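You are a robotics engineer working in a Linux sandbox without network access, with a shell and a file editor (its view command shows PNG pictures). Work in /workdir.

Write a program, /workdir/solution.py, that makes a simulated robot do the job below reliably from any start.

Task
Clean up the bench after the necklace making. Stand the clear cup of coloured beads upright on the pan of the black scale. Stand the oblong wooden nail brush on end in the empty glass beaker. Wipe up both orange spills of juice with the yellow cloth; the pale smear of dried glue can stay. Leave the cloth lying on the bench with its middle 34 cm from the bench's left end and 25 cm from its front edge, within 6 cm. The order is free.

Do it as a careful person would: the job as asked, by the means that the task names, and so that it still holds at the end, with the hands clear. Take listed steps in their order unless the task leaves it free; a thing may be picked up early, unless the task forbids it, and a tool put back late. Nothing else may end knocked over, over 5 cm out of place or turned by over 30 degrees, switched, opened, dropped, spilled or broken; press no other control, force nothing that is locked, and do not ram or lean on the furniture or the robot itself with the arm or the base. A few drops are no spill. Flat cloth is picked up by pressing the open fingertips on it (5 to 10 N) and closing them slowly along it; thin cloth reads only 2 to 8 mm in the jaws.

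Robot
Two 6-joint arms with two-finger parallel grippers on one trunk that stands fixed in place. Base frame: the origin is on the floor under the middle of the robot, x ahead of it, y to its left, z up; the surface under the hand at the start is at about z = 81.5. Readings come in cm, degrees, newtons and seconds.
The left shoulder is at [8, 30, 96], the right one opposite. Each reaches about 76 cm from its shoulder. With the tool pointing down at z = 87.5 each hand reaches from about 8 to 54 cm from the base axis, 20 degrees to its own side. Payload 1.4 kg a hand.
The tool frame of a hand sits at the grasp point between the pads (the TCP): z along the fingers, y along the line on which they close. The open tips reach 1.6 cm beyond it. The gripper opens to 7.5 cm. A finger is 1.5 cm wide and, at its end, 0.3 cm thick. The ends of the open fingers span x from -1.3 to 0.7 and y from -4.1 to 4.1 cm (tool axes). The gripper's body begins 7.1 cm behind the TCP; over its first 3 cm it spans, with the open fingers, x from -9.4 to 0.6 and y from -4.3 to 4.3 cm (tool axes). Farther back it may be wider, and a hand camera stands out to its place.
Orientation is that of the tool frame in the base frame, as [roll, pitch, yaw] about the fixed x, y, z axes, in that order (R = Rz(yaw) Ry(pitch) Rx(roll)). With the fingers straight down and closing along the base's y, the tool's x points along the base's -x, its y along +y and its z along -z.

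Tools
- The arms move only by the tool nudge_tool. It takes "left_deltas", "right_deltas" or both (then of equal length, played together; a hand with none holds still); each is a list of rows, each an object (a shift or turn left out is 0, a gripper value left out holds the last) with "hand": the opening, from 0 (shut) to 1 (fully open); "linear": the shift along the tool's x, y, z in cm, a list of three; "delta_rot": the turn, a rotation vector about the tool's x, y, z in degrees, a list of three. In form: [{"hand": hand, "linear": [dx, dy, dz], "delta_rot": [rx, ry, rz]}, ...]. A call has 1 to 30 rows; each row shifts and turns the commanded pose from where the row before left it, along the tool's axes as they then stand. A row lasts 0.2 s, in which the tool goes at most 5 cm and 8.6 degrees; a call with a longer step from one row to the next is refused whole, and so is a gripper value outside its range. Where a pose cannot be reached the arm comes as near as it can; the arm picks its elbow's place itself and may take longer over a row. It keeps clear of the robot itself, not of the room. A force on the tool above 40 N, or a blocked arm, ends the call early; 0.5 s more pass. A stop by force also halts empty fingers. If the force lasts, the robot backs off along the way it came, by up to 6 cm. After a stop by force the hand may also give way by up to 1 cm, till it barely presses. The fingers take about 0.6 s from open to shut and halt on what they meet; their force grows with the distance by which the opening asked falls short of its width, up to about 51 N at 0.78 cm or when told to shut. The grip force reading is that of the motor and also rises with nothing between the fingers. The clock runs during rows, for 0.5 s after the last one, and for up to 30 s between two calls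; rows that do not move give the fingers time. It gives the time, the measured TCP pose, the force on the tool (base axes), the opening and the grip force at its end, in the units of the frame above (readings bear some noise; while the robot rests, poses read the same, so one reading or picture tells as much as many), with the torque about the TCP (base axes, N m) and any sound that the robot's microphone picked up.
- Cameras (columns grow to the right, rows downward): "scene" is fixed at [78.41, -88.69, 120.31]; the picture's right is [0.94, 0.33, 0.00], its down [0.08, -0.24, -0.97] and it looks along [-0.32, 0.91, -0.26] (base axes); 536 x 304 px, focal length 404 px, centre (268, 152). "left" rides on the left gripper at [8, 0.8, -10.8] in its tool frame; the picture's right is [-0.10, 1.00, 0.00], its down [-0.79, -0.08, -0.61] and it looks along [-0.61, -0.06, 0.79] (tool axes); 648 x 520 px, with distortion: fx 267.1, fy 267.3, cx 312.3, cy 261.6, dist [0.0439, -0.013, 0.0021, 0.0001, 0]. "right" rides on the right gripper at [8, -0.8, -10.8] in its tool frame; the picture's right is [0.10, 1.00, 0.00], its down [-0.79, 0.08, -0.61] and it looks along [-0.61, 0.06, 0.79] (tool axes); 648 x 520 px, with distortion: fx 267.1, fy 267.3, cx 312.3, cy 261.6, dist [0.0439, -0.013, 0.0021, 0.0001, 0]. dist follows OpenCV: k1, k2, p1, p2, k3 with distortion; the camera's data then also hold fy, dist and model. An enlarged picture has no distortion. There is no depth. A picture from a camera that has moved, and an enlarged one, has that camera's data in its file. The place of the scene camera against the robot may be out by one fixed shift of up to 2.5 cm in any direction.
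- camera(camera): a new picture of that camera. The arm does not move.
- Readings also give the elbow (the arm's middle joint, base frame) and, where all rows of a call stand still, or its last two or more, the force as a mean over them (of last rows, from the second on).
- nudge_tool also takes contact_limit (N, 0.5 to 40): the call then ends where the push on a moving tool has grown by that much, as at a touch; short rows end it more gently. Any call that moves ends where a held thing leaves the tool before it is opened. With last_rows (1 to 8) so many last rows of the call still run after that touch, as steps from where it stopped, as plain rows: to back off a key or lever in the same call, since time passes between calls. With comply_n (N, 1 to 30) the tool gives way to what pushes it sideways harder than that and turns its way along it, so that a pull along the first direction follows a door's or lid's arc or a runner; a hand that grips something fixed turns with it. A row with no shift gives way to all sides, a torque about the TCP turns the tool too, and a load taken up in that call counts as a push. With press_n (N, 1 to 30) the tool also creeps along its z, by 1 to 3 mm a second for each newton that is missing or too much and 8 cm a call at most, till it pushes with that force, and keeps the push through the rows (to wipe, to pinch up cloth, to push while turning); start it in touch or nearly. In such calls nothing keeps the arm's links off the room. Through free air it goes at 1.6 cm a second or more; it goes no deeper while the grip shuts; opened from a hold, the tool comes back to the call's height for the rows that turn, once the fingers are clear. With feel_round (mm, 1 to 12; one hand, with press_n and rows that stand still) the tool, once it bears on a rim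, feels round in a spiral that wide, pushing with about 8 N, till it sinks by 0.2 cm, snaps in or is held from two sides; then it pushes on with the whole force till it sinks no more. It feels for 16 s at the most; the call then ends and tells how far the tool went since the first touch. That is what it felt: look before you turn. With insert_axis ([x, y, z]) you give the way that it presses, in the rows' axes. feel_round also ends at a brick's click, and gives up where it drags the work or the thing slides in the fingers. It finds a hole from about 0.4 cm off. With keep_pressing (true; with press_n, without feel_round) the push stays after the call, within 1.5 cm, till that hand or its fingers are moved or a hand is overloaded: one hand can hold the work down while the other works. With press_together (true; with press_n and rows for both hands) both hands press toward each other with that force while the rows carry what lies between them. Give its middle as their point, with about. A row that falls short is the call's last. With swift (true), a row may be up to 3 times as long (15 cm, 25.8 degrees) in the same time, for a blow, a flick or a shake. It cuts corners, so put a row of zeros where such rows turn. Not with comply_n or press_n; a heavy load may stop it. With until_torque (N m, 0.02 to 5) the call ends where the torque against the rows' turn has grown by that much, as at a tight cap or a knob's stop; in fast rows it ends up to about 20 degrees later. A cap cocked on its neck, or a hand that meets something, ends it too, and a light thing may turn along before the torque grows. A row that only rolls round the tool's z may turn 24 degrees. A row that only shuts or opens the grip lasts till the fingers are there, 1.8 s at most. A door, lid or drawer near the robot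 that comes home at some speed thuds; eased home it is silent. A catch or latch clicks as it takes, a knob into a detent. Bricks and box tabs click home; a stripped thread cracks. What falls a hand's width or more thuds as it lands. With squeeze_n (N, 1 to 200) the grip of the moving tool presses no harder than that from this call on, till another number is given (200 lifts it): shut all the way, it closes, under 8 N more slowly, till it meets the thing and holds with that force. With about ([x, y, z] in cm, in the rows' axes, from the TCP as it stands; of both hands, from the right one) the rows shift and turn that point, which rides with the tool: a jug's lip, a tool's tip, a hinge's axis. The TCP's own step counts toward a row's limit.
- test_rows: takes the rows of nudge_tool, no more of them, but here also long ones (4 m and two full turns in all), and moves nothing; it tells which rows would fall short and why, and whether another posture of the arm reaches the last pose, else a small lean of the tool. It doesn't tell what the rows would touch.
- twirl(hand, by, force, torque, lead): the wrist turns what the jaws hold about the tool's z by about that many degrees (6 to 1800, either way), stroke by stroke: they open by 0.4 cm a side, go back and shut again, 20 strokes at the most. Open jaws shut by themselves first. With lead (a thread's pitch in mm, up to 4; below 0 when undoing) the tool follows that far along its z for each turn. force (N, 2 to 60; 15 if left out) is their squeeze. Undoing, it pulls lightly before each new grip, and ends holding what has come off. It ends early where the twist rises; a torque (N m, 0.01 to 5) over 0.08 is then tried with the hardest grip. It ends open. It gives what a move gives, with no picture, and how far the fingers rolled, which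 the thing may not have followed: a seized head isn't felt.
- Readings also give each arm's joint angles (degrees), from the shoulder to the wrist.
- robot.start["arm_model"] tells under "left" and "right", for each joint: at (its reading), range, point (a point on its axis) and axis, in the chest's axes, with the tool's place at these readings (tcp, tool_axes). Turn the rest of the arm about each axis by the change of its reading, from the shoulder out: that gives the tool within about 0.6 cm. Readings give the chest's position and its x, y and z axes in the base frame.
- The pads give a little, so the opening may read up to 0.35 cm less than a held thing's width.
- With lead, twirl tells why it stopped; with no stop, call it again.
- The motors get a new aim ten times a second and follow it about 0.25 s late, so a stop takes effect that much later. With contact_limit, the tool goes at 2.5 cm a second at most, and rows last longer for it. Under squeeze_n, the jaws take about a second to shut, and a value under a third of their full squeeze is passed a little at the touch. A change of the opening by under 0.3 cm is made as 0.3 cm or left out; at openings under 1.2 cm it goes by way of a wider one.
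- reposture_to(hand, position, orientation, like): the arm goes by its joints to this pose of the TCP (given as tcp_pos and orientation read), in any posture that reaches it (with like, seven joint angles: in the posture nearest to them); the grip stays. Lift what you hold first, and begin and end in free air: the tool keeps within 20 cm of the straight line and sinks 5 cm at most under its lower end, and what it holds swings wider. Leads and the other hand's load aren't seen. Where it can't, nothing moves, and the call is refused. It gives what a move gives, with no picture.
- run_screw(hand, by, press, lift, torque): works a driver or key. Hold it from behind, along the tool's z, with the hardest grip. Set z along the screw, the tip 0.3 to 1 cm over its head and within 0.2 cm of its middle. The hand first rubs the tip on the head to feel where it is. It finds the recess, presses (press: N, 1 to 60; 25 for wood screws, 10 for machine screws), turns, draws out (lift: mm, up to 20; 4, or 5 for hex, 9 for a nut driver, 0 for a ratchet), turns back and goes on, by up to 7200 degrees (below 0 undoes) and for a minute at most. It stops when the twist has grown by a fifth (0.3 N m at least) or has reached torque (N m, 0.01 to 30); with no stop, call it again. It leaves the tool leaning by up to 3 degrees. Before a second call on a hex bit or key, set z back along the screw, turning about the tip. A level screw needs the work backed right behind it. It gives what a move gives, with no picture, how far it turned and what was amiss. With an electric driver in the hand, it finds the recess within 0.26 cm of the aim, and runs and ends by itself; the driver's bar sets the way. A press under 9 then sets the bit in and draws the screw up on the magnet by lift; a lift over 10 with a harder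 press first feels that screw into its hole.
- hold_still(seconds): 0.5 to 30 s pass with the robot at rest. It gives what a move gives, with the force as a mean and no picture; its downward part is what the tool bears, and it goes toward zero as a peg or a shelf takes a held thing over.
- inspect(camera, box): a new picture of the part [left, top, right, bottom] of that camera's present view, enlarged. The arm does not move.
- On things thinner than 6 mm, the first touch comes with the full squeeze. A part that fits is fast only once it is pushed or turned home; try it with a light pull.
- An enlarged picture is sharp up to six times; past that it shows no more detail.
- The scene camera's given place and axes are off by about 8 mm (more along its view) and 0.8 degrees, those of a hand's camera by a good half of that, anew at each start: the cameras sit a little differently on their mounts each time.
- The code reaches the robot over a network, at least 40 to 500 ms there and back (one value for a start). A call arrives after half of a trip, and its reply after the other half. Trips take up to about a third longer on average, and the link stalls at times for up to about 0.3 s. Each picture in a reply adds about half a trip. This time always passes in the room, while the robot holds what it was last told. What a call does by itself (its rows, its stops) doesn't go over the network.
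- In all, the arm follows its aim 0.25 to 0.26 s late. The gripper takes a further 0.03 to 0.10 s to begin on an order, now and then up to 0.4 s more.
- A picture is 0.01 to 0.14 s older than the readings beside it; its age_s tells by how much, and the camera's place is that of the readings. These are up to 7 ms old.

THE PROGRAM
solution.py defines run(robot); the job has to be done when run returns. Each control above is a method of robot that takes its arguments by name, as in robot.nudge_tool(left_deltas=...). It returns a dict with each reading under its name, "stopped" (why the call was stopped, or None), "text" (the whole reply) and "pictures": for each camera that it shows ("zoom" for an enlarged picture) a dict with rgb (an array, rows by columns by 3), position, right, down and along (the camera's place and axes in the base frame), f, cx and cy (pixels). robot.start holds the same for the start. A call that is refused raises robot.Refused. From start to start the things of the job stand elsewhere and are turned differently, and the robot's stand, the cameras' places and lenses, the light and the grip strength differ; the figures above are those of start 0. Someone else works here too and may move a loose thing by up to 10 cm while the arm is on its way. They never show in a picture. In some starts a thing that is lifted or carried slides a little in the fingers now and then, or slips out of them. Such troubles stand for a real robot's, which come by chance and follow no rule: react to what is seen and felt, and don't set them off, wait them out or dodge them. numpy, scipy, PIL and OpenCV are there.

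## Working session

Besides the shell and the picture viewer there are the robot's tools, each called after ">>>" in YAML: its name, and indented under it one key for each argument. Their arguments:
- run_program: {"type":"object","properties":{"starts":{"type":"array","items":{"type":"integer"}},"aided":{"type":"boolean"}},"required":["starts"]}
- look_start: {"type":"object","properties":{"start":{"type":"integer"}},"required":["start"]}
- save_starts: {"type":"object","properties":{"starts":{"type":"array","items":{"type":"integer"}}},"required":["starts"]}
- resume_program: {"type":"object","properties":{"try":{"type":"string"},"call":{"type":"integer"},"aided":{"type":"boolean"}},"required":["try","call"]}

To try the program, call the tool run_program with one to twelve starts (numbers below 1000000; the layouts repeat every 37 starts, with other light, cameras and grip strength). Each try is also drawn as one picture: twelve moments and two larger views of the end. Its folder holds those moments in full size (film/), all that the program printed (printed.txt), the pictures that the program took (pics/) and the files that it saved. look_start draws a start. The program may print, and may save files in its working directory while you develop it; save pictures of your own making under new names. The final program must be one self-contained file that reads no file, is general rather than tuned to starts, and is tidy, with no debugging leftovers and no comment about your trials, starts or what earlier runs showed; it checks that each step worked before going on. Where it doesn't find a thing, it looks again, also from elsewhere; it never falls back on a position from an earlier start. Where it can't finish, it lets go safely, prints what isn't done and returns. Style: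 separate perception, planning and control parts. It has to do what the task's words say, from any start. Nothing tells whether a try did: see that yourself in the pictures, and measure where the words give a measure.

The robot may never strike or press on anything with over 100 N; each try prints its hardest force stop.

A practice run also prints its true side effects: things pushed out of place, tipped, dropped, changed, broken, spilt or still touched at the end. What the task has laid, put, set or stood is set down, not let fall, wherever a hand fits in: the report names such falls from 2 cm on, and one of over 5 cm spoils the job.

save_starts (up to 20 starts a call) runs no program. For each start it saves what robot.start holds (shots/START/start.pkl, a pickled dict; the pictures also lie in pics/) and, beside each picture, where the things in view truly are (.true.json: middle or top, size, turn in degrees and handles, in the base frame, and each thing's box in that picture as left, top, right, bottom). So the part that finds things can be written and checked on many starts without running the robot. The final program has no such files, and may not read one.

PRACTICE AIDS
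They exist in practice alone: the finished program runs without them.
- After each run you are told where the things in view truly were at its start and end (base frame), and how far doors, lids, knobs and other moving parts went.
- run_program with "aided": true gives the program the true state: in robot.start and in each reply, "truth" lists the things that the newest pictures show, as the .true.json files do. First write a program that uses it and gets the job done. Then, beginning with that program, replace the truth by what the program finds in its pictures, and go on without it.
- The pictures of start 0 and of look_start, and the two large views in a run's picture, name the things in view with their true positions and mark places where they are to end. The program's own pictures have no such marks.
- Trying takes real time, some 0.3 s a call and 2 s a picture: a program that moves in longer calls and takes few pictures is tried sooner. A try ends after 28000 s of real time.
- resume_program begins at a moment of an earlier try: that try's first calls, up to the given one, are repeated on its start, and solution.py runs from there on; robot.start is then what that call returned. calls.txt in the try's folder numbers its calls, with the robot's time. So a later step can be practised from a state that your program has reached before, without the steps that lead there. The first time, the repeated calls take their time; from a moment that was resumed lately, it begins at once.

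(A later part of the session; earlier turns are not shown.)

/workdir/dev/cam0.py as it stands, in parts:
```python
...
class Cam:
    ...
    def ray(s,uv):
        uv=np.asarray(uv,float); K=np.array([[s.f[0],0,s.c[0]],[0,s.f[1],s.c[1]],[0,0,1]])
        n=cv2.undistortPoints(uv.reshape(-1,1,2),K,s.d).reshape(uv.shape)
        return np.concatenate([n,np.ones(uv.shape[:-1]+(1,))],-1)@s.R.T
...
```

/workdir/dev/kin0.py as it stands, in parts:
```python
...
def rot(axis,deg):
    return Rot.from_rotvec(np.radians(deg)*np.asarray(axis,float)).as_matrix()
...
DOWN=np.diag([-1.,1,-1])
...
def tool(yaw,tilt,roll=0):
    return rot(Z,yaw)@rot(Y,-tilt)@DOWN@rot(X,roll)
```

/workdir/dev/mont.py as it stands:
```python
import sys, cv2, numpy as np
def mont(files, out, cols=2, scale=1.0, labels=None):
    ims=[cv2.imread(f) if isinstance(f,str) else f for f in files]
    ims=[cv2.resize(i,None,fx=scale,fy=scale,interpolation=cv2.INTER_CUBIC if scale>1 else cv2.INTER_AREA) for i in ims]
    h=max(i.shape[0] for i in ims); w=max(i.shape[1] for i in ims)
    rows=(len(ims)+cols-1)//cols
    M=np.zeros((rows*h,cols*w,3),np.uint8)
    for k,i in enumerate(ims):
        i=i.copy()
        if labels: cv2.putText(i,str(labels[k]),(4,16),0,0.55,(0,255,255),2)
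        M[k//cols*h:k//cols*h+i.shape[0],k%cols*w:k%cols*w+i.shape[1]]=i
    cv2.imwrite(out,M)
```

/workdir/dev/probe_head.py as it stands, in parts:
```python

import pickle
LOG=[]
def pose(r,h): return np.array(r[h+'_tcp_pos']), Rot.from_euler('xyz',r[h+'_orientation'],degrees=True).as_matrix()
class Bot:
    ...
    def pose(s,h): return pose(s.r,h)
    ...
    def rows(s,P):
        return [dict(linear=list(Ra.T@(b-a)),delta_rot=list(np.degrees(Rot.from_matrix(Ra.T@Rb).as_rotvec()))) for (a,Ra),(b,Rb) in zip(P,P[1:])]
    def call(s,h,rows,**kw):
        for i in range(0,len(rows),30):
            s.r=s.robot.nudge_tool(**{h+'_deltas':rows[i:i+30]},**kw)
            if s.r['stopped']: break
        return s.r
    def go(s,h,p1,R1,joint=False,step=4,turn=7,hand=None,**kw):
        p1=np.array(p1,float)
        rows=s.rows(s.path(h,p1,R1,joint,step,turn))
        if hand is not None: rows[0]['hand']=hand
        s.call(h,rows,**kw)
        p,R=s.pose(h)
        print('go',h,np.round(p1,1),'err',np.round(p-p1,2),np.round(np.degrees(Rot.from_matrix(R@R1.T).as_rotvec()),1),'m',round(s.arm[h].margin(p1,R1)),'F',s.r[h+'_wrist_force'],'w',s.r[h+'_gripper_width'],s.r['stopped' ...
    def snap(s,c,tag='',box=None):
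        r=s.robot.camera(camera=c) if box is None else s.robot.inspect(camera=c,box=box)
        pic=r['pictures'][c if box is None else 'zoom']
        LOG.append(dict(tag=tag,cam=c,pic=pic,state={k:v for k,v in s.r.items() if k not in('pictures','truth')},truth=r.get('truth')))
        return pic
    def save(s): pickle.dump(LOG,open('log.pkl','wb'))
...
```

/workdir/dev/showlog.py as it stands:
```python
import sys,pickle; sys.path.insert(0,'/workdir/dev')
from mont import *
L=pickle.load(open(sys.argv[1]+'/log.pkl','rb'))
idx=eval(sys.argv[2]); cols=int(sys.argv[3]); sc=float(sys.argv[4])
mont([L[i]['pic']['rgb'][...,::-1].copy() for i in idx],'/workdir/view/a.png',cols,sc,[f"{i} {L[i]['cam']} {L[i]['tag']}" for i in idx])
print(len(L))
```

```bash
cd /workdir; grep -E '^(above|touch|press|closed|lift|dragged)' runs/006_start0/printed.txt | cut -c1-150;  python3 dev/showlog.py runs/006_start0 "[2,3,5,7,6,9,10,11]" 3 0.85
```

```text
above 6.6 [49.19, 8.93, 84.85] [179.8, 11.0, 159.9] F [0.7, 0.1, 1.9] None w 7.49 0.0 None []
touch 7.8 [48.75, 9.18, 84.17] [179.7, 9.3, 159.9] F [-4.0, 2.7, -2.2] None w 7.49 0.1 stopped in row 3 (left hand): the force on the tool changed by 
press 10.0 [49.35, 8.89, 83.36] [179.6, 10.1, 159.7] F [-3.7, 0.9, 3.2] [-6.0, 2.95, 1.58] w 7.49 0.1 None []
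closed 30.0 [50.1, 8.59, 83.24] [179.7, 11.8, 159.4] F [-4.3, 1.7, 9.9] [-3.32, 1.45, 9.31] w 0.58 9.0 None []
lift 31.2 [50.07, 8.54, 83.35] [179.7, 11.5, 159.4] F [-6.1, 4.0, 3.8] None w 0.58 8.4 None []
dragged 33.8 [32.58, 3.99, 83.52] [179.8, 11.3, 159.8] F [5.7, -3.4, 2.7] None w 0.58 8.4 None []
touch 35.3 [32.61, 4.06, 83.54] [179.6, 11.4, 159.7] F [0.5, 1.1, 0.1] None w 0.58 8.7 stopped in row 2 (left hand): the force on the tool changed by 
lift 39.9 [32.89, 3.5, 83.57] [-179.6, 11.9, 159.8] F [-2.0, 2.8, -0.5] None w 0.58 8.1 None []
12
```

View /workdir/view/a.png

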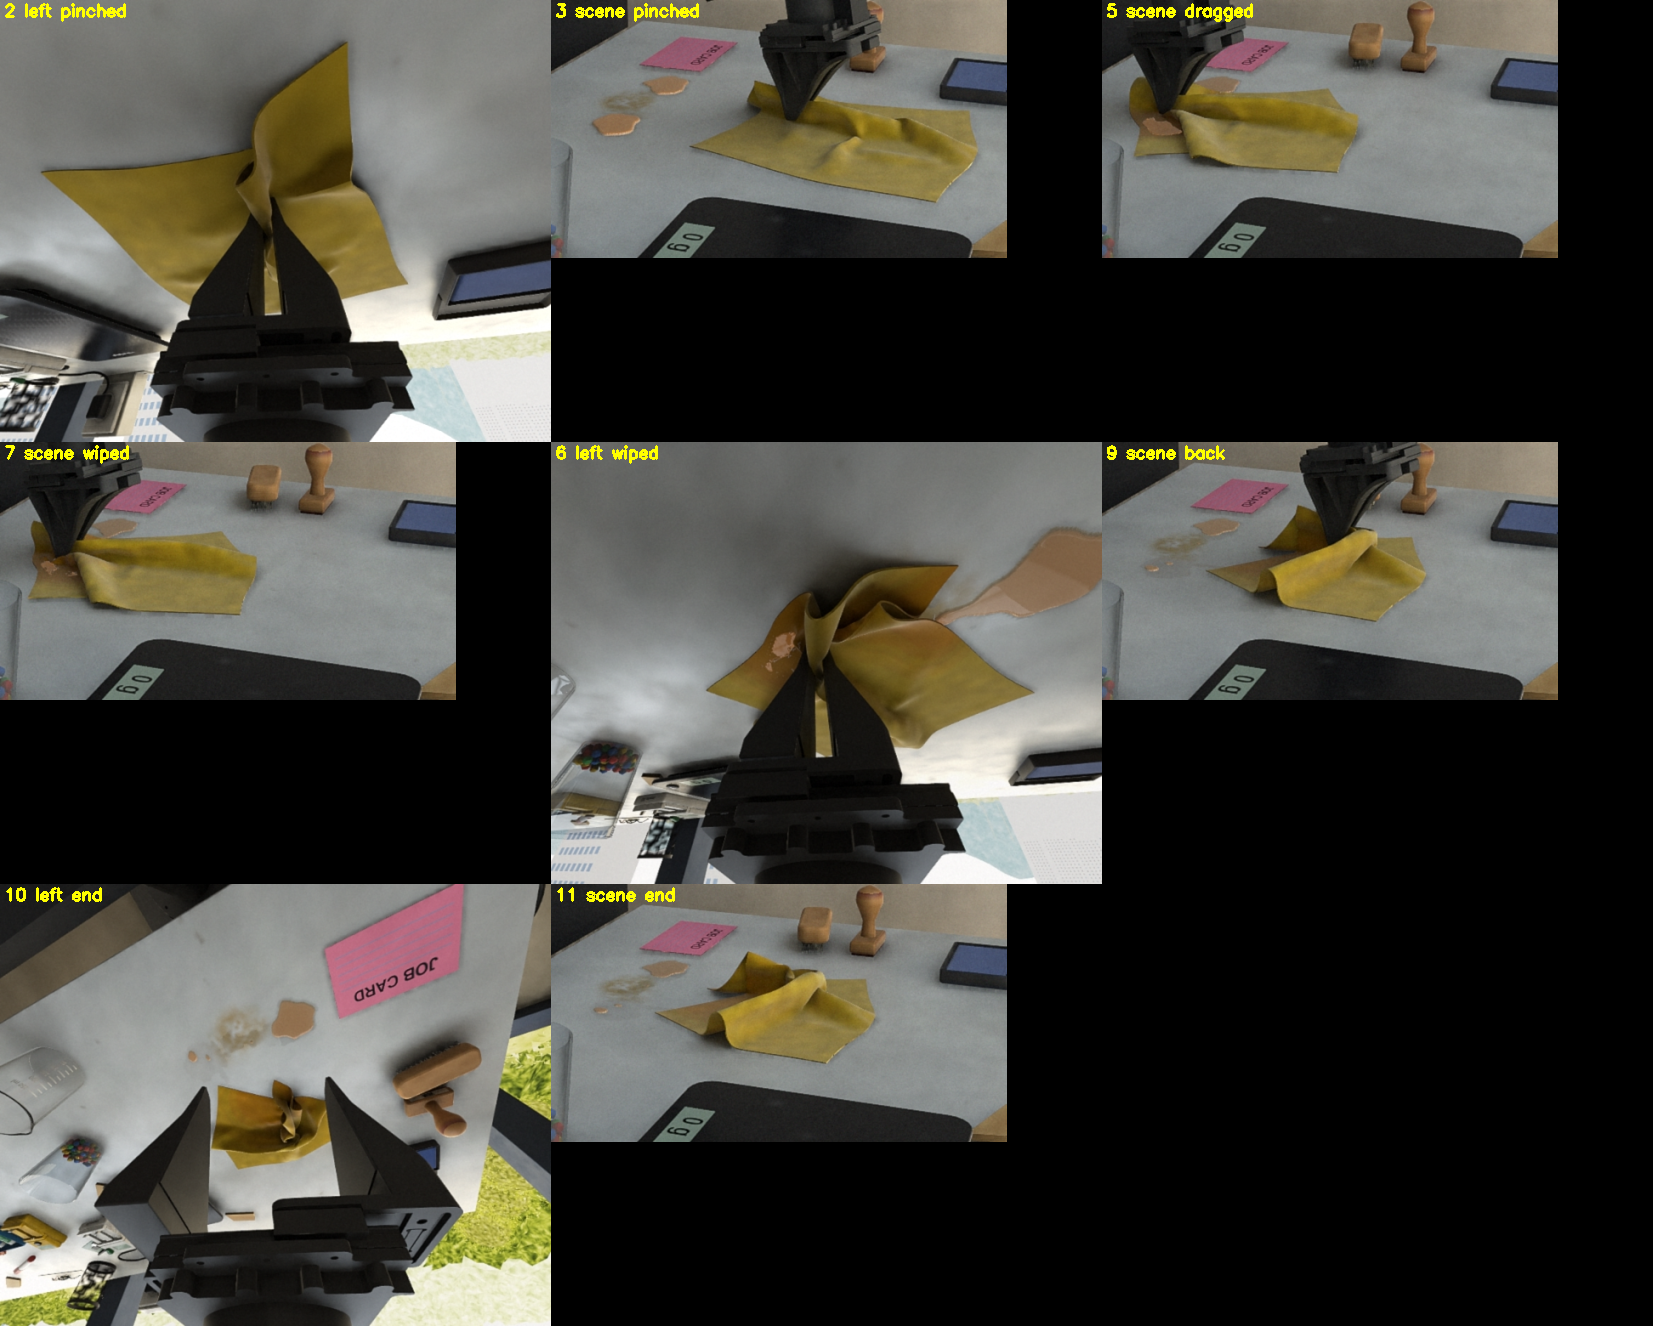

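```bash
cd /workdir
cat > /tmp/main.py <<'E'
import time
def run(robot):
    b=Bot(robot); h='left'; t0=time.time()
    def st(t):
        r=b.r; print(t,r['time'],r[h+'_tcp_pos'],r[h+'_orientation'],'F',r[h+'_wrist_force'],r.get(h+'_mean force'),r['stopped'],round(time.time()-t0))
    def both(tag):
        b.snap('scene',tag,[195,140,365,236])
        print([(t['centre'],t['corners'],t['lies_open']) for t in LOG[-1]['truth'] if 'cloth' in t['name']])
    b.go('right',[30,-45,98],DOWN,True)
    R=tool(0,10)
    b.go(h,[40,25,94],R,True)
    b.go(h,[46,10,88],R,True)
    b.go(h,[46,10,84.0],R); st('above')
    b.call(h,[{}]*10,press_n=6); st('press')
    p,R=b.pose(h)
    b.call(h,b.rows([(p+np.array([-17,1.5,0])*i/17,R) for i in range(18)]),press_n=6); st('dragged'); both('dragged')
    b.snap(h,'dragged')
    robot.hold_still(seconds=4); both('4s')
    p,R=b.pose(h); b.go(h,p+[0,0,5],R); st('lift')
    R=tool(0,20); b.go(h,[48,8,87],R);  b.go(h,[48,8,84],R)
    b.call(h,[{}]*10,press_n=6); st('press')
    p,R=b.pose(h)
    b.call(h,b.rows([(p+np.array([8,0,0])*i/10,R@rot(Y,-1.*i)) for i in range(11)]),press_n=6); st('dragged'); both('back')
    p,R=b.pose(h); b.go(h,p+[0,0,5],R); st('lift')
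    b.go(h,[36,10,96],tool(0,0),True); both('end'); b.snap(h,'end'); b.snap(h,'endz',[140,20,480,290])
    b.save()
E
cat dev/kin0.py dev/probe_head.py /tmp/main.py > solution.py; sed -i 's/^import pickle$/import pickle,sys\nsys.stdout=open("out.txt","w",buffering=1)/' solution.py
```

```text
(no output)
```

>>> run_program:
  starts: [0]
  aided: true

```text
start 0: the program ran to its end; ended at 31 s after 21 calls; force stops 0; side effects: none; picture: runs/007_start0/film.png
truly, at the start (base frame, cm): bead cup middle [40.4, -26.8, 85.8], turned -80.0 degrees; kitchen scale pan top [61.8, -23.0, 83.3], turned -90.0 degrees; nail brush middle [46.6, 30.0, 83.2], turned -78.0 degrees; lab beaker middle [27.5, -17.4, 86.2], turned -173.0 degrees; cleaning cloth middle [56.2, 5.8, 81.6], its own corners [[43.9, 18.4, 81.6], [43.5, -5.5, 81.7], [67.7, -6.2, 81.6], [68.1, 17.7, 81.6]], 100% lying open; long workbench top [56.0, -45.0, 81.5], turned -90.0 degrees; index card middle [32.0, 27.0, 81.6], turned -90.0 degrees; rubber stamp middle [53.0, 30.0, 85.4], turned -90.0 degrees; battery tester middle [57.0, -60.0, 82.9], turned -98.0 degrees; plywood offcut middle [52.0, -34.0, 81.8], turned -40.0 degrees; ink pad middle [70.0, 26.0, 82.3], turned -90.0 degrees; left spring contact middle [61.1, -43.2, 84.1], slid to -0.0 (shut 0.0, open 0.4); battery tray middle [56.0, -74.0, 82.4], turned -90.0 degrees; kitchen scale tare button middle [51.4, -28.5, 83.4], slid to -0.0 (shut 0.0, open 0.2); rechargeable battery middle [56.0, -78.2, 82.6], turned 0.0 degrees; battery charger middle [66.0, -45.0, 82.9], turned -90.0 degrees
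truly, at the end (base frame, cm): bead cup middle [40.4, -26.8, 85.8], turned -80.0 degrees; kitchen scale pan top [61.8, -23.0, 83.3], turned -90.0 degrees; nail brush middle [46.6, 30.0, 83.2], turned -78.0 degrees; lab beaker middle [27.5, -17.4, 86.2], turned -173.0 degrees; cleaning cloth middle [53.5, 10.1, 81.6], its own corners [[38.7, 18.7, 81.6], [43.2, -2.5, 81.7], [67.1, 0.7, 81.6], [62.0, 24.0, 81.6]], 97% lying open; long workbench top [56.0, -45.0, 81.5], turned -90.0 degrees; index card middle [32.0, 27.0, 81.6], turned -90.0 degrees; rubber stamp middle [53.0, 30.0, 85.4], turned -90.0 degrees; plywood offcut middle [52.0, -34.0, 81.8], turned -40.0 degrees; kitchen scale tare button middle [51.4, -28.5, 83.4], slid to -0.0 (shut 0.0, open 0.2); right spring contact middle [61.1, -46.8, 84.1], slid to -0.0 (shut 0.0, open 0.4); left spring contact middle [61.1, -43.2, 84.1], slid to -0.0 (shut 0.0, open 0.4); ink pad middle [70.0, 26.0, 82.3], turned -90.0 degrees; rechargeable battery middle [56.0, -70.2, 82.6], turned 0.0 degrees; battery charger middle [66.0, -45.0, 82.9], turned -90.0 degrees; kitchen scale middle [60.0, -23.0, 82.4], turned -90.0 degrees
truly, parts that move: left spring contact slides from 0 (shut) to 4 (open) mm: -0 at the start, -0 to -0 on the way, -0 at the end; kitchen scale tare button slides from 0 (shut) to 2 (open) mm: -0 at the start, -0 to -0 on the way, -0 at the end; right spring contact slides from 0 (shut) to 4 (open) mm: -0 at the start, -0 to -0 on the way, -0 at the end
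```

```bash
cd /workdir; d=$(ls -d runs/* | tail -1); grep -v '^go' $d/out.txt | cut -c1-170;  python3 dev/showlog.py $d "[0,2,3,1,5,6]" 3 0.85
```

```text
above 6.2 [46.12, 9.81, 84.43] [-179.9, 10.4, 179.9] F [1.0, -1.4, 1.6] None None 5
press 8.8 [46.36, 9.86, 83.34] [-179.9, 10.4, -179.9] F [0.0, -0.6, 5.8] [-0.47, -0.23, 4.54] None 11
dragged 12.8 [34.61, 10.09, 83.55] [-177.5, 21.0, -179.2] F [5.3, -0.8, 10.5] None None 26
[([46.7, 8.8, 81.6], [[60.5, -0.4, 81.6], [55.6, 23.0, 81.6], [32.5, 18.4, 81.6], [36.8, -5.1, 81.7]], 1.0)]
[([46.7, 8.8, 81.6], [[60.6, -0.4, 81.6], [55.6, 23.0, 81.6], [32.5, 18.4, 81.6], [36.8, -5.1, 81.7]], 1.0)]
lift 18.9 [30.49, 11.79, 85.24] [178.3, 9.4, 179.7] F [1.3, 0.9, -3.9] None None 47
press 24.2 [48.64, 7.95, 83.45] [-179.9, 20.3, 179.7] F [-5.8, 2.5, 5.4] [-5.13, 1.69, 4.52] None 59
dragged 26.8 [57.59, 7.75, 83.54] [180.0, 32.4, 179.5] F [-6.5, 2.8, 5.9] None None 70
[([53.6, 10.1, 81.7], [[67.1, 0.7, 81.6], [62.0, 24.0, 81.6], [38.7, 18.7, 81.6], [43.2, -2.5, 81.7]], 0.97)]
lift 28.0 [57.13, 8.2, 86.16] [178.9, 30.0, 179.1] F [-8.6, 4.9, -1.1] None None 74
[([53.5, 10.1, 81.6], [[67.1, 0.7, 81.6], [62.0, 24.0, 81.6], [38.7, 18.7, 81.6], [43.2, -2.5, 81.7]], 0.97)]
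7
```

View /workdir/view/a.png

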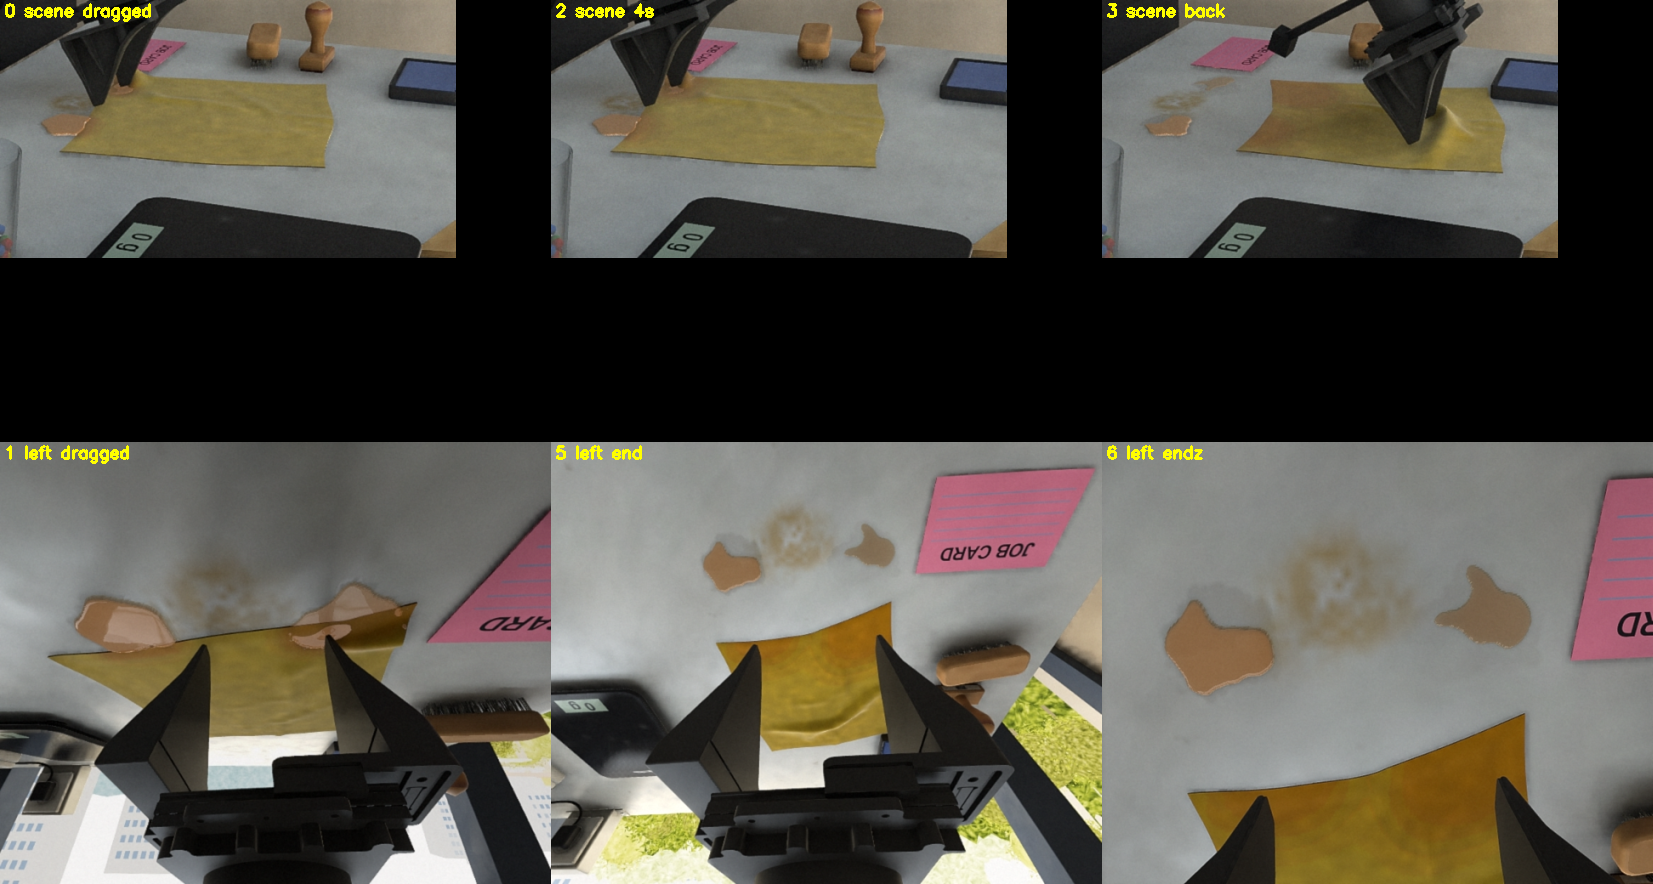

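```bash
cd /workdir
cat > /tmp/main.py <<'E'
import time
def run(robot):
    b=Bot(robot); h='left'; t0=time.time()
    def st(t):
        r=b.r; print(t,r['time'],r[h+'_tcp_pos'],r[h+'_orientation'],'F',r[h+'_wrist_force'],r.get(h+'_mean force'),r['stopped'],round(time.time()-t0))
    def both(tag):
        b.snap('scene',tag,[175,140,345,236])
        print([(t['centre'],t['corners'],t['lies_open']) for t in LOG[-1]['truth'] if 'cloth' in t['name']])
    b.go('right',[30,-45,98],DOWN,True)
    R=tool(0,15)
    b.go(h,[46,6,88],R,True)
    b.go(h,[46,6,84.0],R); st('above')
    b.call(h,[{}]*8,press_n=3); st('press')
    p,R=b.pose(h)
    for k in range(2):
        b.call(h,b.rows([(p+np.array([-10,1,0])*i/5,R) for i in range(6)]),press_n=3); st('dragged')
    both('dragged')
    p,R=b.pose(h); b.go(h,p+[0,0,5],R); st('lift'); both('lift')
    R=tool(0,20); b.go(h,[47,8,87],R);  b.go(h,[47,8,84],R)
    b.call(h,[{}]*8,press_n=3); st('press'); both('before back')
    p,R=b.pose(h)
    b.call(h,b.rows([(p+np.array([15,0,0])*i/10,R@rot(Y,-2.*i)) for i in range(11)]),press_n=3); st('dragged'); both('back')
    p,R=b.pose(h); b.go(h,p+[0,0,5],R); st('lift')
    b.go(h,[34,10,96],tool(0,0),True); b.snap(h,'end'); b.snap(h,'endz',[140,20,480,290])
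    b.save()
E
sed -i 's/^import pickle$/import pickle,sys\nif "solution" in sys.argv[0] or not os.path.exists("\/workdir\/dev") or not os.getcwd().startswith("\/workdir") or "runs" in os.getcwd(): pass/' /dev/null
cat dev/kin0.py dev/probe_head.py /tmp/main.py > solution.py; sed -i 's/^import pickle$/import pickle,sys\nsys.stdout=open("out.txt","w",buffering=1)/' solution.py
```

```text
sed: couldn't edit /dev/null: not a regular file
```

>>> run_program:
  starts: [0]
  aided: true

```text
start 0: the program ran to its end; ended at 24 s after 19 calls; force stops 0; side effects: none; picture: runs/008_start0/film.png
truly, at the start (base frame, cm): bead cup middle [40.4, -26.8, 85.8], turned -80.0 degrees; kitchen scale pan top [61.8, -23.0, 83.3], turned -90.0 degrees; nail brush middle [46.6, 30.0, 83.2], turned -78.0 degrees; lab beaker middle [27.5, -17.4, 86.2], turned -173.0 degrees; cleaning cloth middle [56.2, 5.8, 81.6], its own corners [[43.9, 18.4, 81.6], [43.5, -5.5, 81.7], [67.7, -6.2, 81.6], [68.1, 17.7, 81.6]], 100% lying open; long workbench top [56.0, -45.0, 81.5], turned -90.0 degrees; index card middle [32.0, 27.0, 81.6], turned -90.0 degrees; rubber stamp middle [53.0, 30.0, 85.4], turned -90.0 degrees; battery tester middle [57.0, -60.0, 82.9], turned -98.0 degrees; plywood offcut middle [52.0, -34.0, 81.8], turned -40.0 degrees; ink pad middle [70.0, 26.0, 82.3], turned -90.0 degrees; left spring contact middle [61.1, -43.2, 84.1], slid to -0.0 (shut 0.0, open 0.4); battery tray middle [56.0, -74.0, 82.4], turned -90.0 degrees; kitchen scale tare button middle [51.4, -28.5, 83.4], slid to -0.0 (shut 0.0, open 0.2); rechargeable battery middle [56.0, -78.2, 82.6], turned 0.0 degrees; battery charger middle [66.0, -45.0, 82.9], turned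 -90.0 degrees
truly, at the end (base frame, cm): bead cup middle [40.4, -26.8, 85.8], turned -80.0 degrees; kitchen scale pan top [61.8, -23.0, 83.3], turned -90.0 degrees; nail brush middle [46.6, 30.0, 83.2], turned -78.0 degrees; lab beaker middle [27.5, -17.4, 86.2], turned -173.0 degrees; cleaning cloth middle [54.3, 11.6, 81.8], its own corners [[40.1, 17.6, 81.6], [42.2, 1.8, 81.6], [66.3, 0.8, 81.6], [61.7, 23.7, 81.6]], 84% lying open; long workbench top [56.0, -45.0, 81.5], turned -90.0 degrees; index card middle [32.0, 27.0, 81.6], turned -90.0 degrees; rubber stamp middle [53.0, 30.0, 85.4], turned -90.0 degrees; plywood offcut middle [52.0, -34.0, 81.8], turned -40.0 degrees; kitchen scale tare button middle [51.4, -28.5, 83.4], slid to -0.0 (shut 0.0, open 0.2); right spring contact middle [61.1, -46.8, 84.1], slid to -0.0 (shut 0.0, open 0.4); left spring contact middle [61.1, -43.2, 84.1], slid to -0.0 (shut 0.0, open 0.4); rechargeable battery middle [56.0, -70.2, 82.6], turned 0.0 degrees; battery charger middle [66.0, -45.0, 82.9], turned -90.0 degrees; ink pad middle [70.0, 26.0, 82.3], turned -90.0 degrees; kitchen scale middle [60.0, -23.0, 82.4], turned -90.0 degrees
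truly, parts that move: left spring contact slides from 0 (shut) to 4 (open) mm: -0 at the start, -0 to -0 on the way, -0 at the end; kitchen scale tare button slides from 0 (shut) to 2 (open) mm: -0 at the start, -0 to -0 on the way, -0 at the end; right spring contact slides from 0 (shut) to 4 (open) mm: -0 at the start, -0 to -0 on the way, -0 at the end
```

```bash
cd /workdir; d=$(ls -d runs/* | tail -1); grep -v '^go' $d/out.txt | cut -c1-170;  python3 dev/showlog.py $d "[0,1,2,3,4,5]" 3 0.85
```

```text
above 5.6 [46.32, 5.97, 84.51] [-179.7, 15.5, -179.9] F [2.4, -0.7, 2.6] None None 4
press 7.8 [46.57, 5.95, 83.48] [-179.7, 15.6, -179.7] F [-1.8, -0.2, 3.3] [-1.8, 1.12, 3.62] None 8
dragged 9.4 [39.32, 6.28, 83.57] [-178.4, 20.8, -179.4] F [6.6, -2.6, 6.1] None None 14
dragged 11.0 [30.42, 6.43, 83.67] [-176.8, 23.2, -178.7] F [4.5, -2.4, 9.7] None None 20
[([41.7, 9.4, 81.8], [[56.0, 1.4, 81.6], [48.9, 24.2, 81.6], [31.4, 18.8, 81.6], [32.9, -4.4, 81.7]], 0.94)]
lift 12.2 [27.52, 8.29, 85.83] [178.6, 15.1, 179.5] F [0.7, 0.4, -2.9] None None 26
[([39.1, 10.6, 81.9], [[52.8, 2.1, 81.6], [46.3, 25.0, 81.6], [27.0, 13.5, 82.2], [31.6, -2.4, 81.7]], 0.88)]
press 17.1 [47.39, 7.91, 83.49] [-179.7, 20.1, 179.7] F [-3.6, 1.8, 3.9] [-3.57, 1.13, 3.3] None 36
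[([39.2, 10.6, 81.9], [[53.0, 2.2, 81.6], [46.3, 25.1, 81.6], [27.0, 13.5, 82.2], [31.6, -2.4, 81.6]], 0.88)]
dragged 19.9 [63.56, 7.63, 83.66] [-179.0, 41.9, -179.6] F [-11.7, 4.4, 3.3] None None 51
[([54.4, 11.6, 81.8], [[66.4, 0.8, 81.6], [61.7, 23.7, 81.6], [40.1, 17.6, 81.6], [42.2, 1.8, 81.6]], 0.83)]
lift 21.1 [62.98, 7.95, 86.3] [179.5, 39.5, 179.4] F [6.1, -3.2, 0.9] None None 56
6
```

View /workdir/view/a.png

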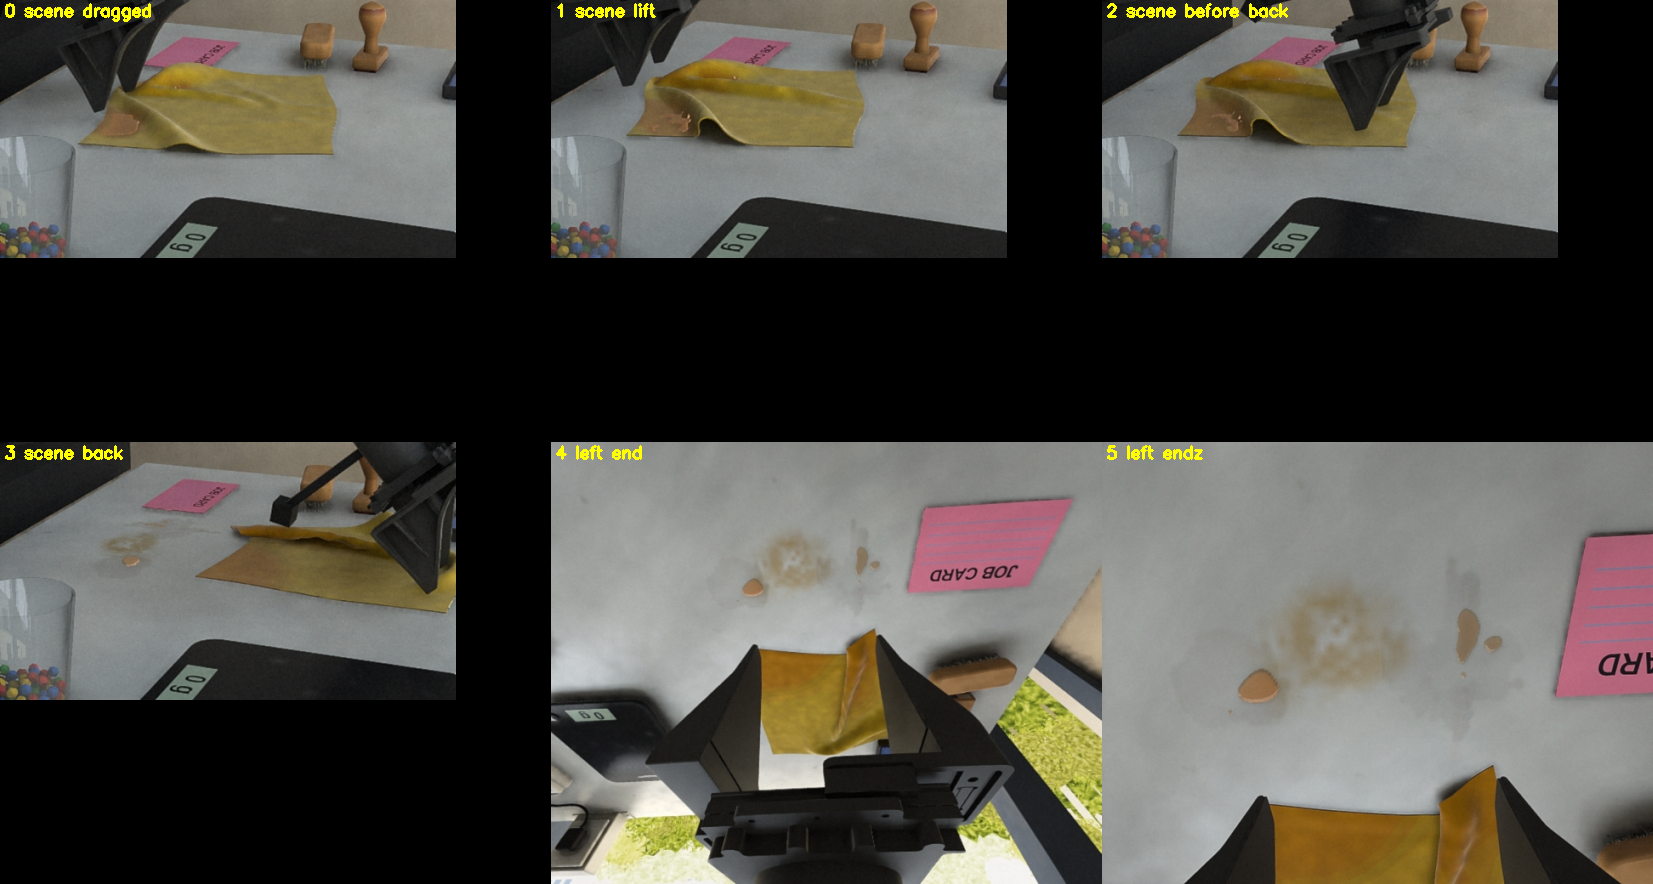

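```bash
cd /workdir; df -h . | tail -1
cat > /tmp/t.py <<'E'
exec(open('dev/kin0.py').read()+open('dev/probe_head.py').read()+open('dev/cam0.py').read())
np.set_printoptions(suppress=True,precision=1)
def tri(obs):
    A=np.zeros((3,3));b=np.zeros(3)
    for n,uv in obs:
        c=Cam(pickle.load(open(f'shots/{n}/start.pkl','rb'))['pictures']['scene']); d=c.ray(uv); d/=np.linalg.norm(d); M=np.eye(3)-np.outer(d,d); A+=M;b+=M@c.p
    return np.linalg.solve(A,b)
print('plate front-left top',tri([(26,(257/2.5,56/2.5)),(0,(224,133)),(15,(237,431-304))]))
print('plate front-right top',tri([(4,(738-536,569-304)),(6,(148,865-608)),(7,(738-536,862-608))]))
print('plate back-right top',tri([(4,(609-536,562-304)),(6,(14,858-608)),(7,(609-536,859-608))]))
print('pole foot',tri([(26,(245/2.5,497/2.5)),(0,(92,156)),(15,(120,453-304))]))
E
python3 /tmp/t.py
mkdir -p src; cat > src/p1_geometry.py <<'E'
"""Clears the bench: cup onto the scale, brush into the beaker, spills wiped, cloth laid down.

Lengths are in cm and angles in degrees, in the robot's base frame unless said otherwise.
"""
from dataclasses import dataclass, field

import cv2
import numpy as np
from scipy.ndimage import map_coordinates
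from scipy.optimize import least_squares, minimize
from scipy.spatial import cKDTree
from scipy.spatial.transform import Rotation

# ======================================================================================
# The job, the sizes of its things, and the robot's geometry
# ======================================================================================

BENCH_Z = 81.5
CLOTH_FROM_LEFT, CLOTH_FROM_FRONT = 34.0, 25.0

CUP_HEIGHT, CUP_RIM_RADIUS, CUP_FOOT_RADIUS, BEAD_LEVEL = 8.5, 3.7, 2.7, 2.8
BEAKER_HEIGHT, BEAKER_RADIUS = 9.5, 3.5
BRUSH_LENGTH, BRUSH_WIDTH, BRUSH_HEIGHT, BRUSH_BLOCK = 9.5, 3.6, 3.4, 1.9
SCALE_LENGTH, SCALE_WIDTH, SCALE_HEIGHT, PAN_OFFSET = 22.0, 17.0, 1.8, 1.8

SIDES = ("left", "right")
FULL_OPENING = 7.5
X, Y, Z = np.eye(3)


class Trouble(Exception):
    """A step did not work; the caller may recover and try again."""


def rot(axis, degrees):
    """Rotation matrices about the unit vector `axis`, one for each angle."""
    angle = np.radians(np.asarray(degrees, float))[..., None, None]
    cross = np.cross(np.eye(3), axis)
    return np.eye(3) + np.sin(angle) * cross + (1 - np.cos(angle)) * (cross @ cross)


def heading(degrees):
    """The level unit vector with this compass angle."""
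    return rot(Z, degrees) @ X


def bearing(vector):
    return np.degrees(np.arctan2(vector[..., 1], vector[..., 0]))


def unit(vectors):
    return vectors / np.linalg.norm(vectors, axis=-1, keepdims=True)


def at_height(point, z):
    return np.array([point[0], point[1], z])


def level_distance(a, b):
    return np.linalg.norm(np.asarray(a)[..., :2] - np.asarray(b)[..., :2], axis=-1)


def tool_axes(yaw, tilt):
    """Fingers down, then swung by `tilt` towards the heading `yaw`, away from the camera."""
    return rot(Z, yaw) @ rot(Y, 180 - np.asarray(tilt, float))


@dataclass
class Pose:
    p: np.ndarray
    R: np.ndarray

    def apply(self, points):
        return self.p + np.asarray(points, float) @ self.R.T

    def local(self, points):
        return (np.asarray(points, float) - self.p) @ self.R

    def times(self, other):
        return Pose(self.apply(other.p), self.R @ other.R)

    def inverse(self):
        return Pose(-self.p @ self.R, self.R.T)

    def shifted(self, vector):
        return Pose(self.p + vector, self.R)

    def backed(self, distance):
        return self.shifted(-distance * self.R[:, 2])

    def turn_to(self, other):
        """The turn to the other pose, as a rotation vector in this pose's axes."""
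        return Rotation.from_matrix(self.R.T @ other.R).as_rotvec(degrees=True)

    def line_to(self, other, step, turn):
        """Evenly spaced poses after this one, up to the other."""
        twist = self.turn_to(other)
        count = int(np.ceil(max(np.linalg.norm(other.p - self.p) / step,
                                np.linalg.norm(twist) / turn, 1)))
        return [Pose(self.p + t * (other.p - self.p),
                     self.R @ Rotation.from_rotvec(t * twist, degrees=True).as_matrix())
                for t in np.arange(1, count + 1) / count]


class ArmModel:
    """Kinematics of one arm. Joints: base, shoulder, elbow, wrist pitch, wrist yaw, roll."""

    SHOULDER, UPPER_ARM, FOREARM, ELBOW_BEND, WRIST = 2.0, 26.4, 25.22, 13.76, 7.39
    WRIST_TO_TCP = np.array([4.4, 0.0, 16.65])
    LEAST_ELBOW = 26.0

    def __init__(self, side, start):
        model = start["arm_model"][side]
        self.sign = 1.0 if side == "left" else -1.0
        self.base = at_height(model["point"][0], model["point"][1][2]) + start["chest position"]
        self.low, self.high = np.delete(np.array(model["range"]), 2, axis=0).T
        self.low[2] = self.LEAST_ELBOW
        self.offset = np.zeros(6)   # true joint angles minus the motors' readings

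    def chain(self, q):
        """Elbow, wrist pitch joint, wrist centre, forearm-side wrist axes, TCP, tool axes."""
        q = np.asarray(q, float)
        plane = rot(Z, -self.sign * q[..., 0])
        pitch = q[..., 1] + q[..., 2] + q[..., 3]

        def link(length, angle):
            return length * (plane @ rot(Y, angle))[..., 2]

        elbow = self.base + link(self.SHOULDER, 90) + link(self.UPPER_ARM, q[..., 1])
        joint = elbow + link(self.FOREARM, q[..., 1] + q[..., 2] - self.ELBOW_BEND)
        wrist = joint + link(self.WRIST, pitch)
        wrist_axes = plane @ rot(Y, pitch)
        axes = (wrist_axes @ rot(X, -self.sign * (q[..., 4] - 90))
                @ rot(Z, -self.sign * q[..., 5]))
        return elbow, joint, wrist, wrist_axes, wrist + axes @ self.WRIST_TO_TCP, axes

    def pose(self, q):
        return Pose(*self.chain(q)[4:])

    def joints(self, pose):
        """Joint angles for a pose or a stack of poses; NaN where it is out of reach."""
        wrist = pose.p - pose.R @ self.WRIST_TO_TCP - self.base
        swing = bearing(wrist)
        axes = rot(Z, -swing) @ pose.R
        pitch = np.degrees(np.arctan2(axes[..., 0, 2], axes[..., 2, 2])) % 360
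        side = np.degrees(np.arcsin(np.clip(-axes[..., 1, 2], -1, 1)))
        roll = bearing((rot(X, -side) @ rot(Y, -pitch) @ axes)[..., 0])
        out = (np.hypot(wrist[..., 0], wrist[..., 1]) - self.SHOULDER
               - self.WRIST * np.sin(np.radians(pitch)))
        up = wrist[..., 2] - self.WRIST * np.cos(np.radians(pitch))
        cosine = ((out ** 2 + up ** 2 - self.UPPER_ARM ** 2 - self.FOREARM ** 2)
                  / (2 * self.UPPER_ARM * self.FOREARM))
        bend = np.arccos(np.where(np.abs(cosine) < 1, cosine, np.nan))
        shoulder = np.degrees(np.arctan2(out, up) - np.arctan2(
            self.FOREARM * np.sin(bend), self.UPPER_ARM + self.FOREARM * np.cos(bend)))
        elbow = np.degrees(bend) + self.ELBOW_BEND
        return np.stack([-self.sign * swing, shoulder, elbow, pitch - shoulder - elbow,
                         90 - self.sign * side, -self.sign * roll], axis=-1)

    def slack(self, q):
        """Degrees left to the nearest joint limit; negative where there is no such posture."""
        read = q - self.offset
        return np.nan_to_num(np.minimum(read - self.low, self.high - read).min(axis=-1), nan=-99)

    def axes_of_joints(self, q):
        """How the tool turns for one degree of base, pitch, wrist yaw and roll (columns)."""
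        _, _, _, wrist_axes, _, axes = self.chain(q)
        return np.stack([-self.sign * Z, wrist_axes[:, 1], -self.sign * wrist_axes[:, 0],
                         -self.sign * axes[:, 2]], axis=1)


def finger_corners(opening):
    """Corner points of each finger in the tool frame, shape (2, n, 3)."""
    outline = [(0.6, 1.6, 0.3), (-0.8, 1.6, 0.3), (0.6, -1.0, 0.9), (-3.9, -2.0, 1.2),
               (0.6, -4.8, 2.4), (-6.5, -3.7, 1.8), (-9.6, -4.8, 2.4), (0.6, -7.3, 2.4),
               (-9.6, -6.5, 2.4)]
    return np.array([[(x, side * (opening / 2 + out), z) for x, z, thick in outline
                      for out in (0, thick)] for side in (-1, 1)])


def box_corners(low, high):
    return np.array([(x, y, z) for x in (low[0], high[0]) for y in (low[1], high[1])
                     for z in (low[2], high[2])], float)


GRIPPER_BODY = box_corners((-9.4, -4.3, -9.9), (0.7, 4.3, -5.6))

E
cat > dev/rec.py <<'E'


# ---- development recorder
import pickle as _pk, sys as _sys, time as _tm, traceback as _tb
_run = run
class _Rec:
    def __init__(s, robot):
        s._r = robot; s.start = robot.start; s.Refused = robot.Refused; s._f = open('rec.pkl', 'wb'); s._n = 0; s._put('start', {}, robot.start)
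    def _put(s, name, kw, r):
        r = dict(r)
        r['pictures'] = {c: {**p, 'rgb': cv2.imencode('.png', p['rgb'])[1]} for c, p in r.get('pictures', {}).items()}
        _pk.dump((name, kw, r), s._f); s._f.flush()
        if 'time' in r: _Out.t = r['time']
        _Out.n = s._n; s._n += 1
    def __getattr__(s, name):
        def f(**kw):
            r = getattr(s._r, name)(**kw); s._put(name, kw, r); return r
        return f
class _Out:
    t = 0; n = 0
    def __init__(s): s.f = open('out.txt', 'w', buffering=1); s.new = True
    def write(s, x):
        if s.new: s.f.write(f'[{_Out.n} {_Out.t:.0f}s] ')
        s.f.write(x); s.new = x.endswith('\n')
    def flush(s): pass
def run(robot):
    old = _sys.stdout; _sys.stdout = _Out(); t0 = _tm.time()
    np.set_printoptions(suppress=True, precision=2, linewidth=200)
    try: _run(_Rec(robot))
    except Exception: print(_tb.format_exc()); raise
    finally:
        print('real', round(_tm.time() - t0), 'cpu', round(_tm.process_time())); _sys.stdout = old
E
cat > /tmp/main.py <<'E'

def run(robot):
    st=robot.start
    for side in SIDES:
        A=ArmModel(side,st); r=[st]
        def meas(): return Pose(np.array(r[0][side+'_tcp_pos']),Rotation.from_euler('xyz',r[0][side+'_orientation'],degrees=True).as_matrix())
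        def follow(P):
            a=meas(); rows=[]
            for w in P:
                for b in a.line_to(w,4.5,8):
                    rows.append(dict(linear=list(a.local(b.p)),delta_rot=list(a.turn_to(b)))); a=b
            for i in range(0,len(rows),30): r[0]=robot.nudge_tool(**{side+'_deltas':rows[i:i+30]})
            print(side,meas().p,meas().p-P[-1].p,[k for k in r[0] if 'reach' in k],r[0]['stopped'])
        def joint(q):
            q0=A.joints(meas()); n=int(np.abs(q-q0).max()/7)+1
            follow([A.pose(q0+(q-q0)*i/n) for i in range(1,n+1)])
        p=meas(); up=Pose(p.p+9*Z,tool_axes(0,12)); 
        if A.slack(A.joints(up))<3: up=Pose(p.p+9*Z,tool_axes(0,22))
        follow([up])
        for q in ([0,22,58,75,90,0],[50,5,89,84,90,20],[20,0,94,84,90,0],[-15,0,94,84,90,0],[-50,5,89,84,90,-30]):
            q=np.array(q,float)
            if side=='right': q[5]*=1
            joint(q); robot.camera(camera=side)
E
cat src/p1_geometry.py /tmp/main.py dev/rec.py > solution.py
python3 - <<'E'
exec(open('/workdir/src/p1_geometry.py').read())
import pickle
np.set_printoptions(suppress=True,precision=2)
st=pickle.load(open('/workdir/shots/0/start.pkl','rb'))
for side in SIDES:
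    A=ArmModel(side,st); q=np.delete(st[side+'_joint angles'],2); P=A.pose(q); print(P.p,st[side+'_tcp_pos'],A.joints(P)-q)
    for q in ([0,22,58,75,90,0],[50,5,89,84,90,20],[20,0,94,84,90,0],[-15,0,94,84,90,0],[-50,5,89,84,90,-30]):
        P=A.pose(q); print(P.p,P.apply([8,0,-10.8]),bearing(-P.R[:,0]))
print(tool_axes(0,0),tool_axes(0,30)[:,2])
E
```

```text
/dev/vda        252G  1.7G   80G   3% /
plate front-left top [15.4 44.7 88.4]
plate front-right top [ 17.3 -33.1  79.5]
plate back-right top [ -7.9 -40.8  86.7]
pole foot [-6.2  1.3 89.1]
[39.73 29.78 88.52] [39.74, 29.77, 88.55] [-0.  0.  0.  0.  0. -0.]
[ 47.14  29.99 106.98] [ 35.33  29.99 113.39] -0.0
[ 21.47   9.21 102.4 ] [ 14.3   13.5  112.93] -29.988776341705588
[ 27.89  22.02 102.49] [ 20.02  24.89 113.  ] -20.0
[ 28.5   36.02 102.49] [ 20.42  33.85 113.  ] 14.999999999999998
[ 21.15  51.46 102.41] [ 13.39  48.44 112.96] 19.98487963216047
[ 32.29 -54.11  88.65] [32.27, -54.1, 88.63] [0. 0. 0. 0. 0. 0.]
[ 47.14 -30.01 106.98] [ 35.33 -30.01 113.39] -0.0
[ 21.47  -9.23 102.4 ] [ 14.3  -13.52 112.93] 29.988776341705588
[ 27.89 -22.04 102.49] [ 20.02 -24.91 113.  ] 20.0
[ 28.5  -36.04 102.49] [ 20.42 -33.87 113.  ] -14.999999999999998
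[ 21.15 -51.48 102.41] [ 13.39 -48.46 112.96] -19.98487963216047
[[-1.  0.  0.]
 [ 0.  1.  0.]
 [-0.  0. -1.]] [ 0.5   0.   -0.87]
```

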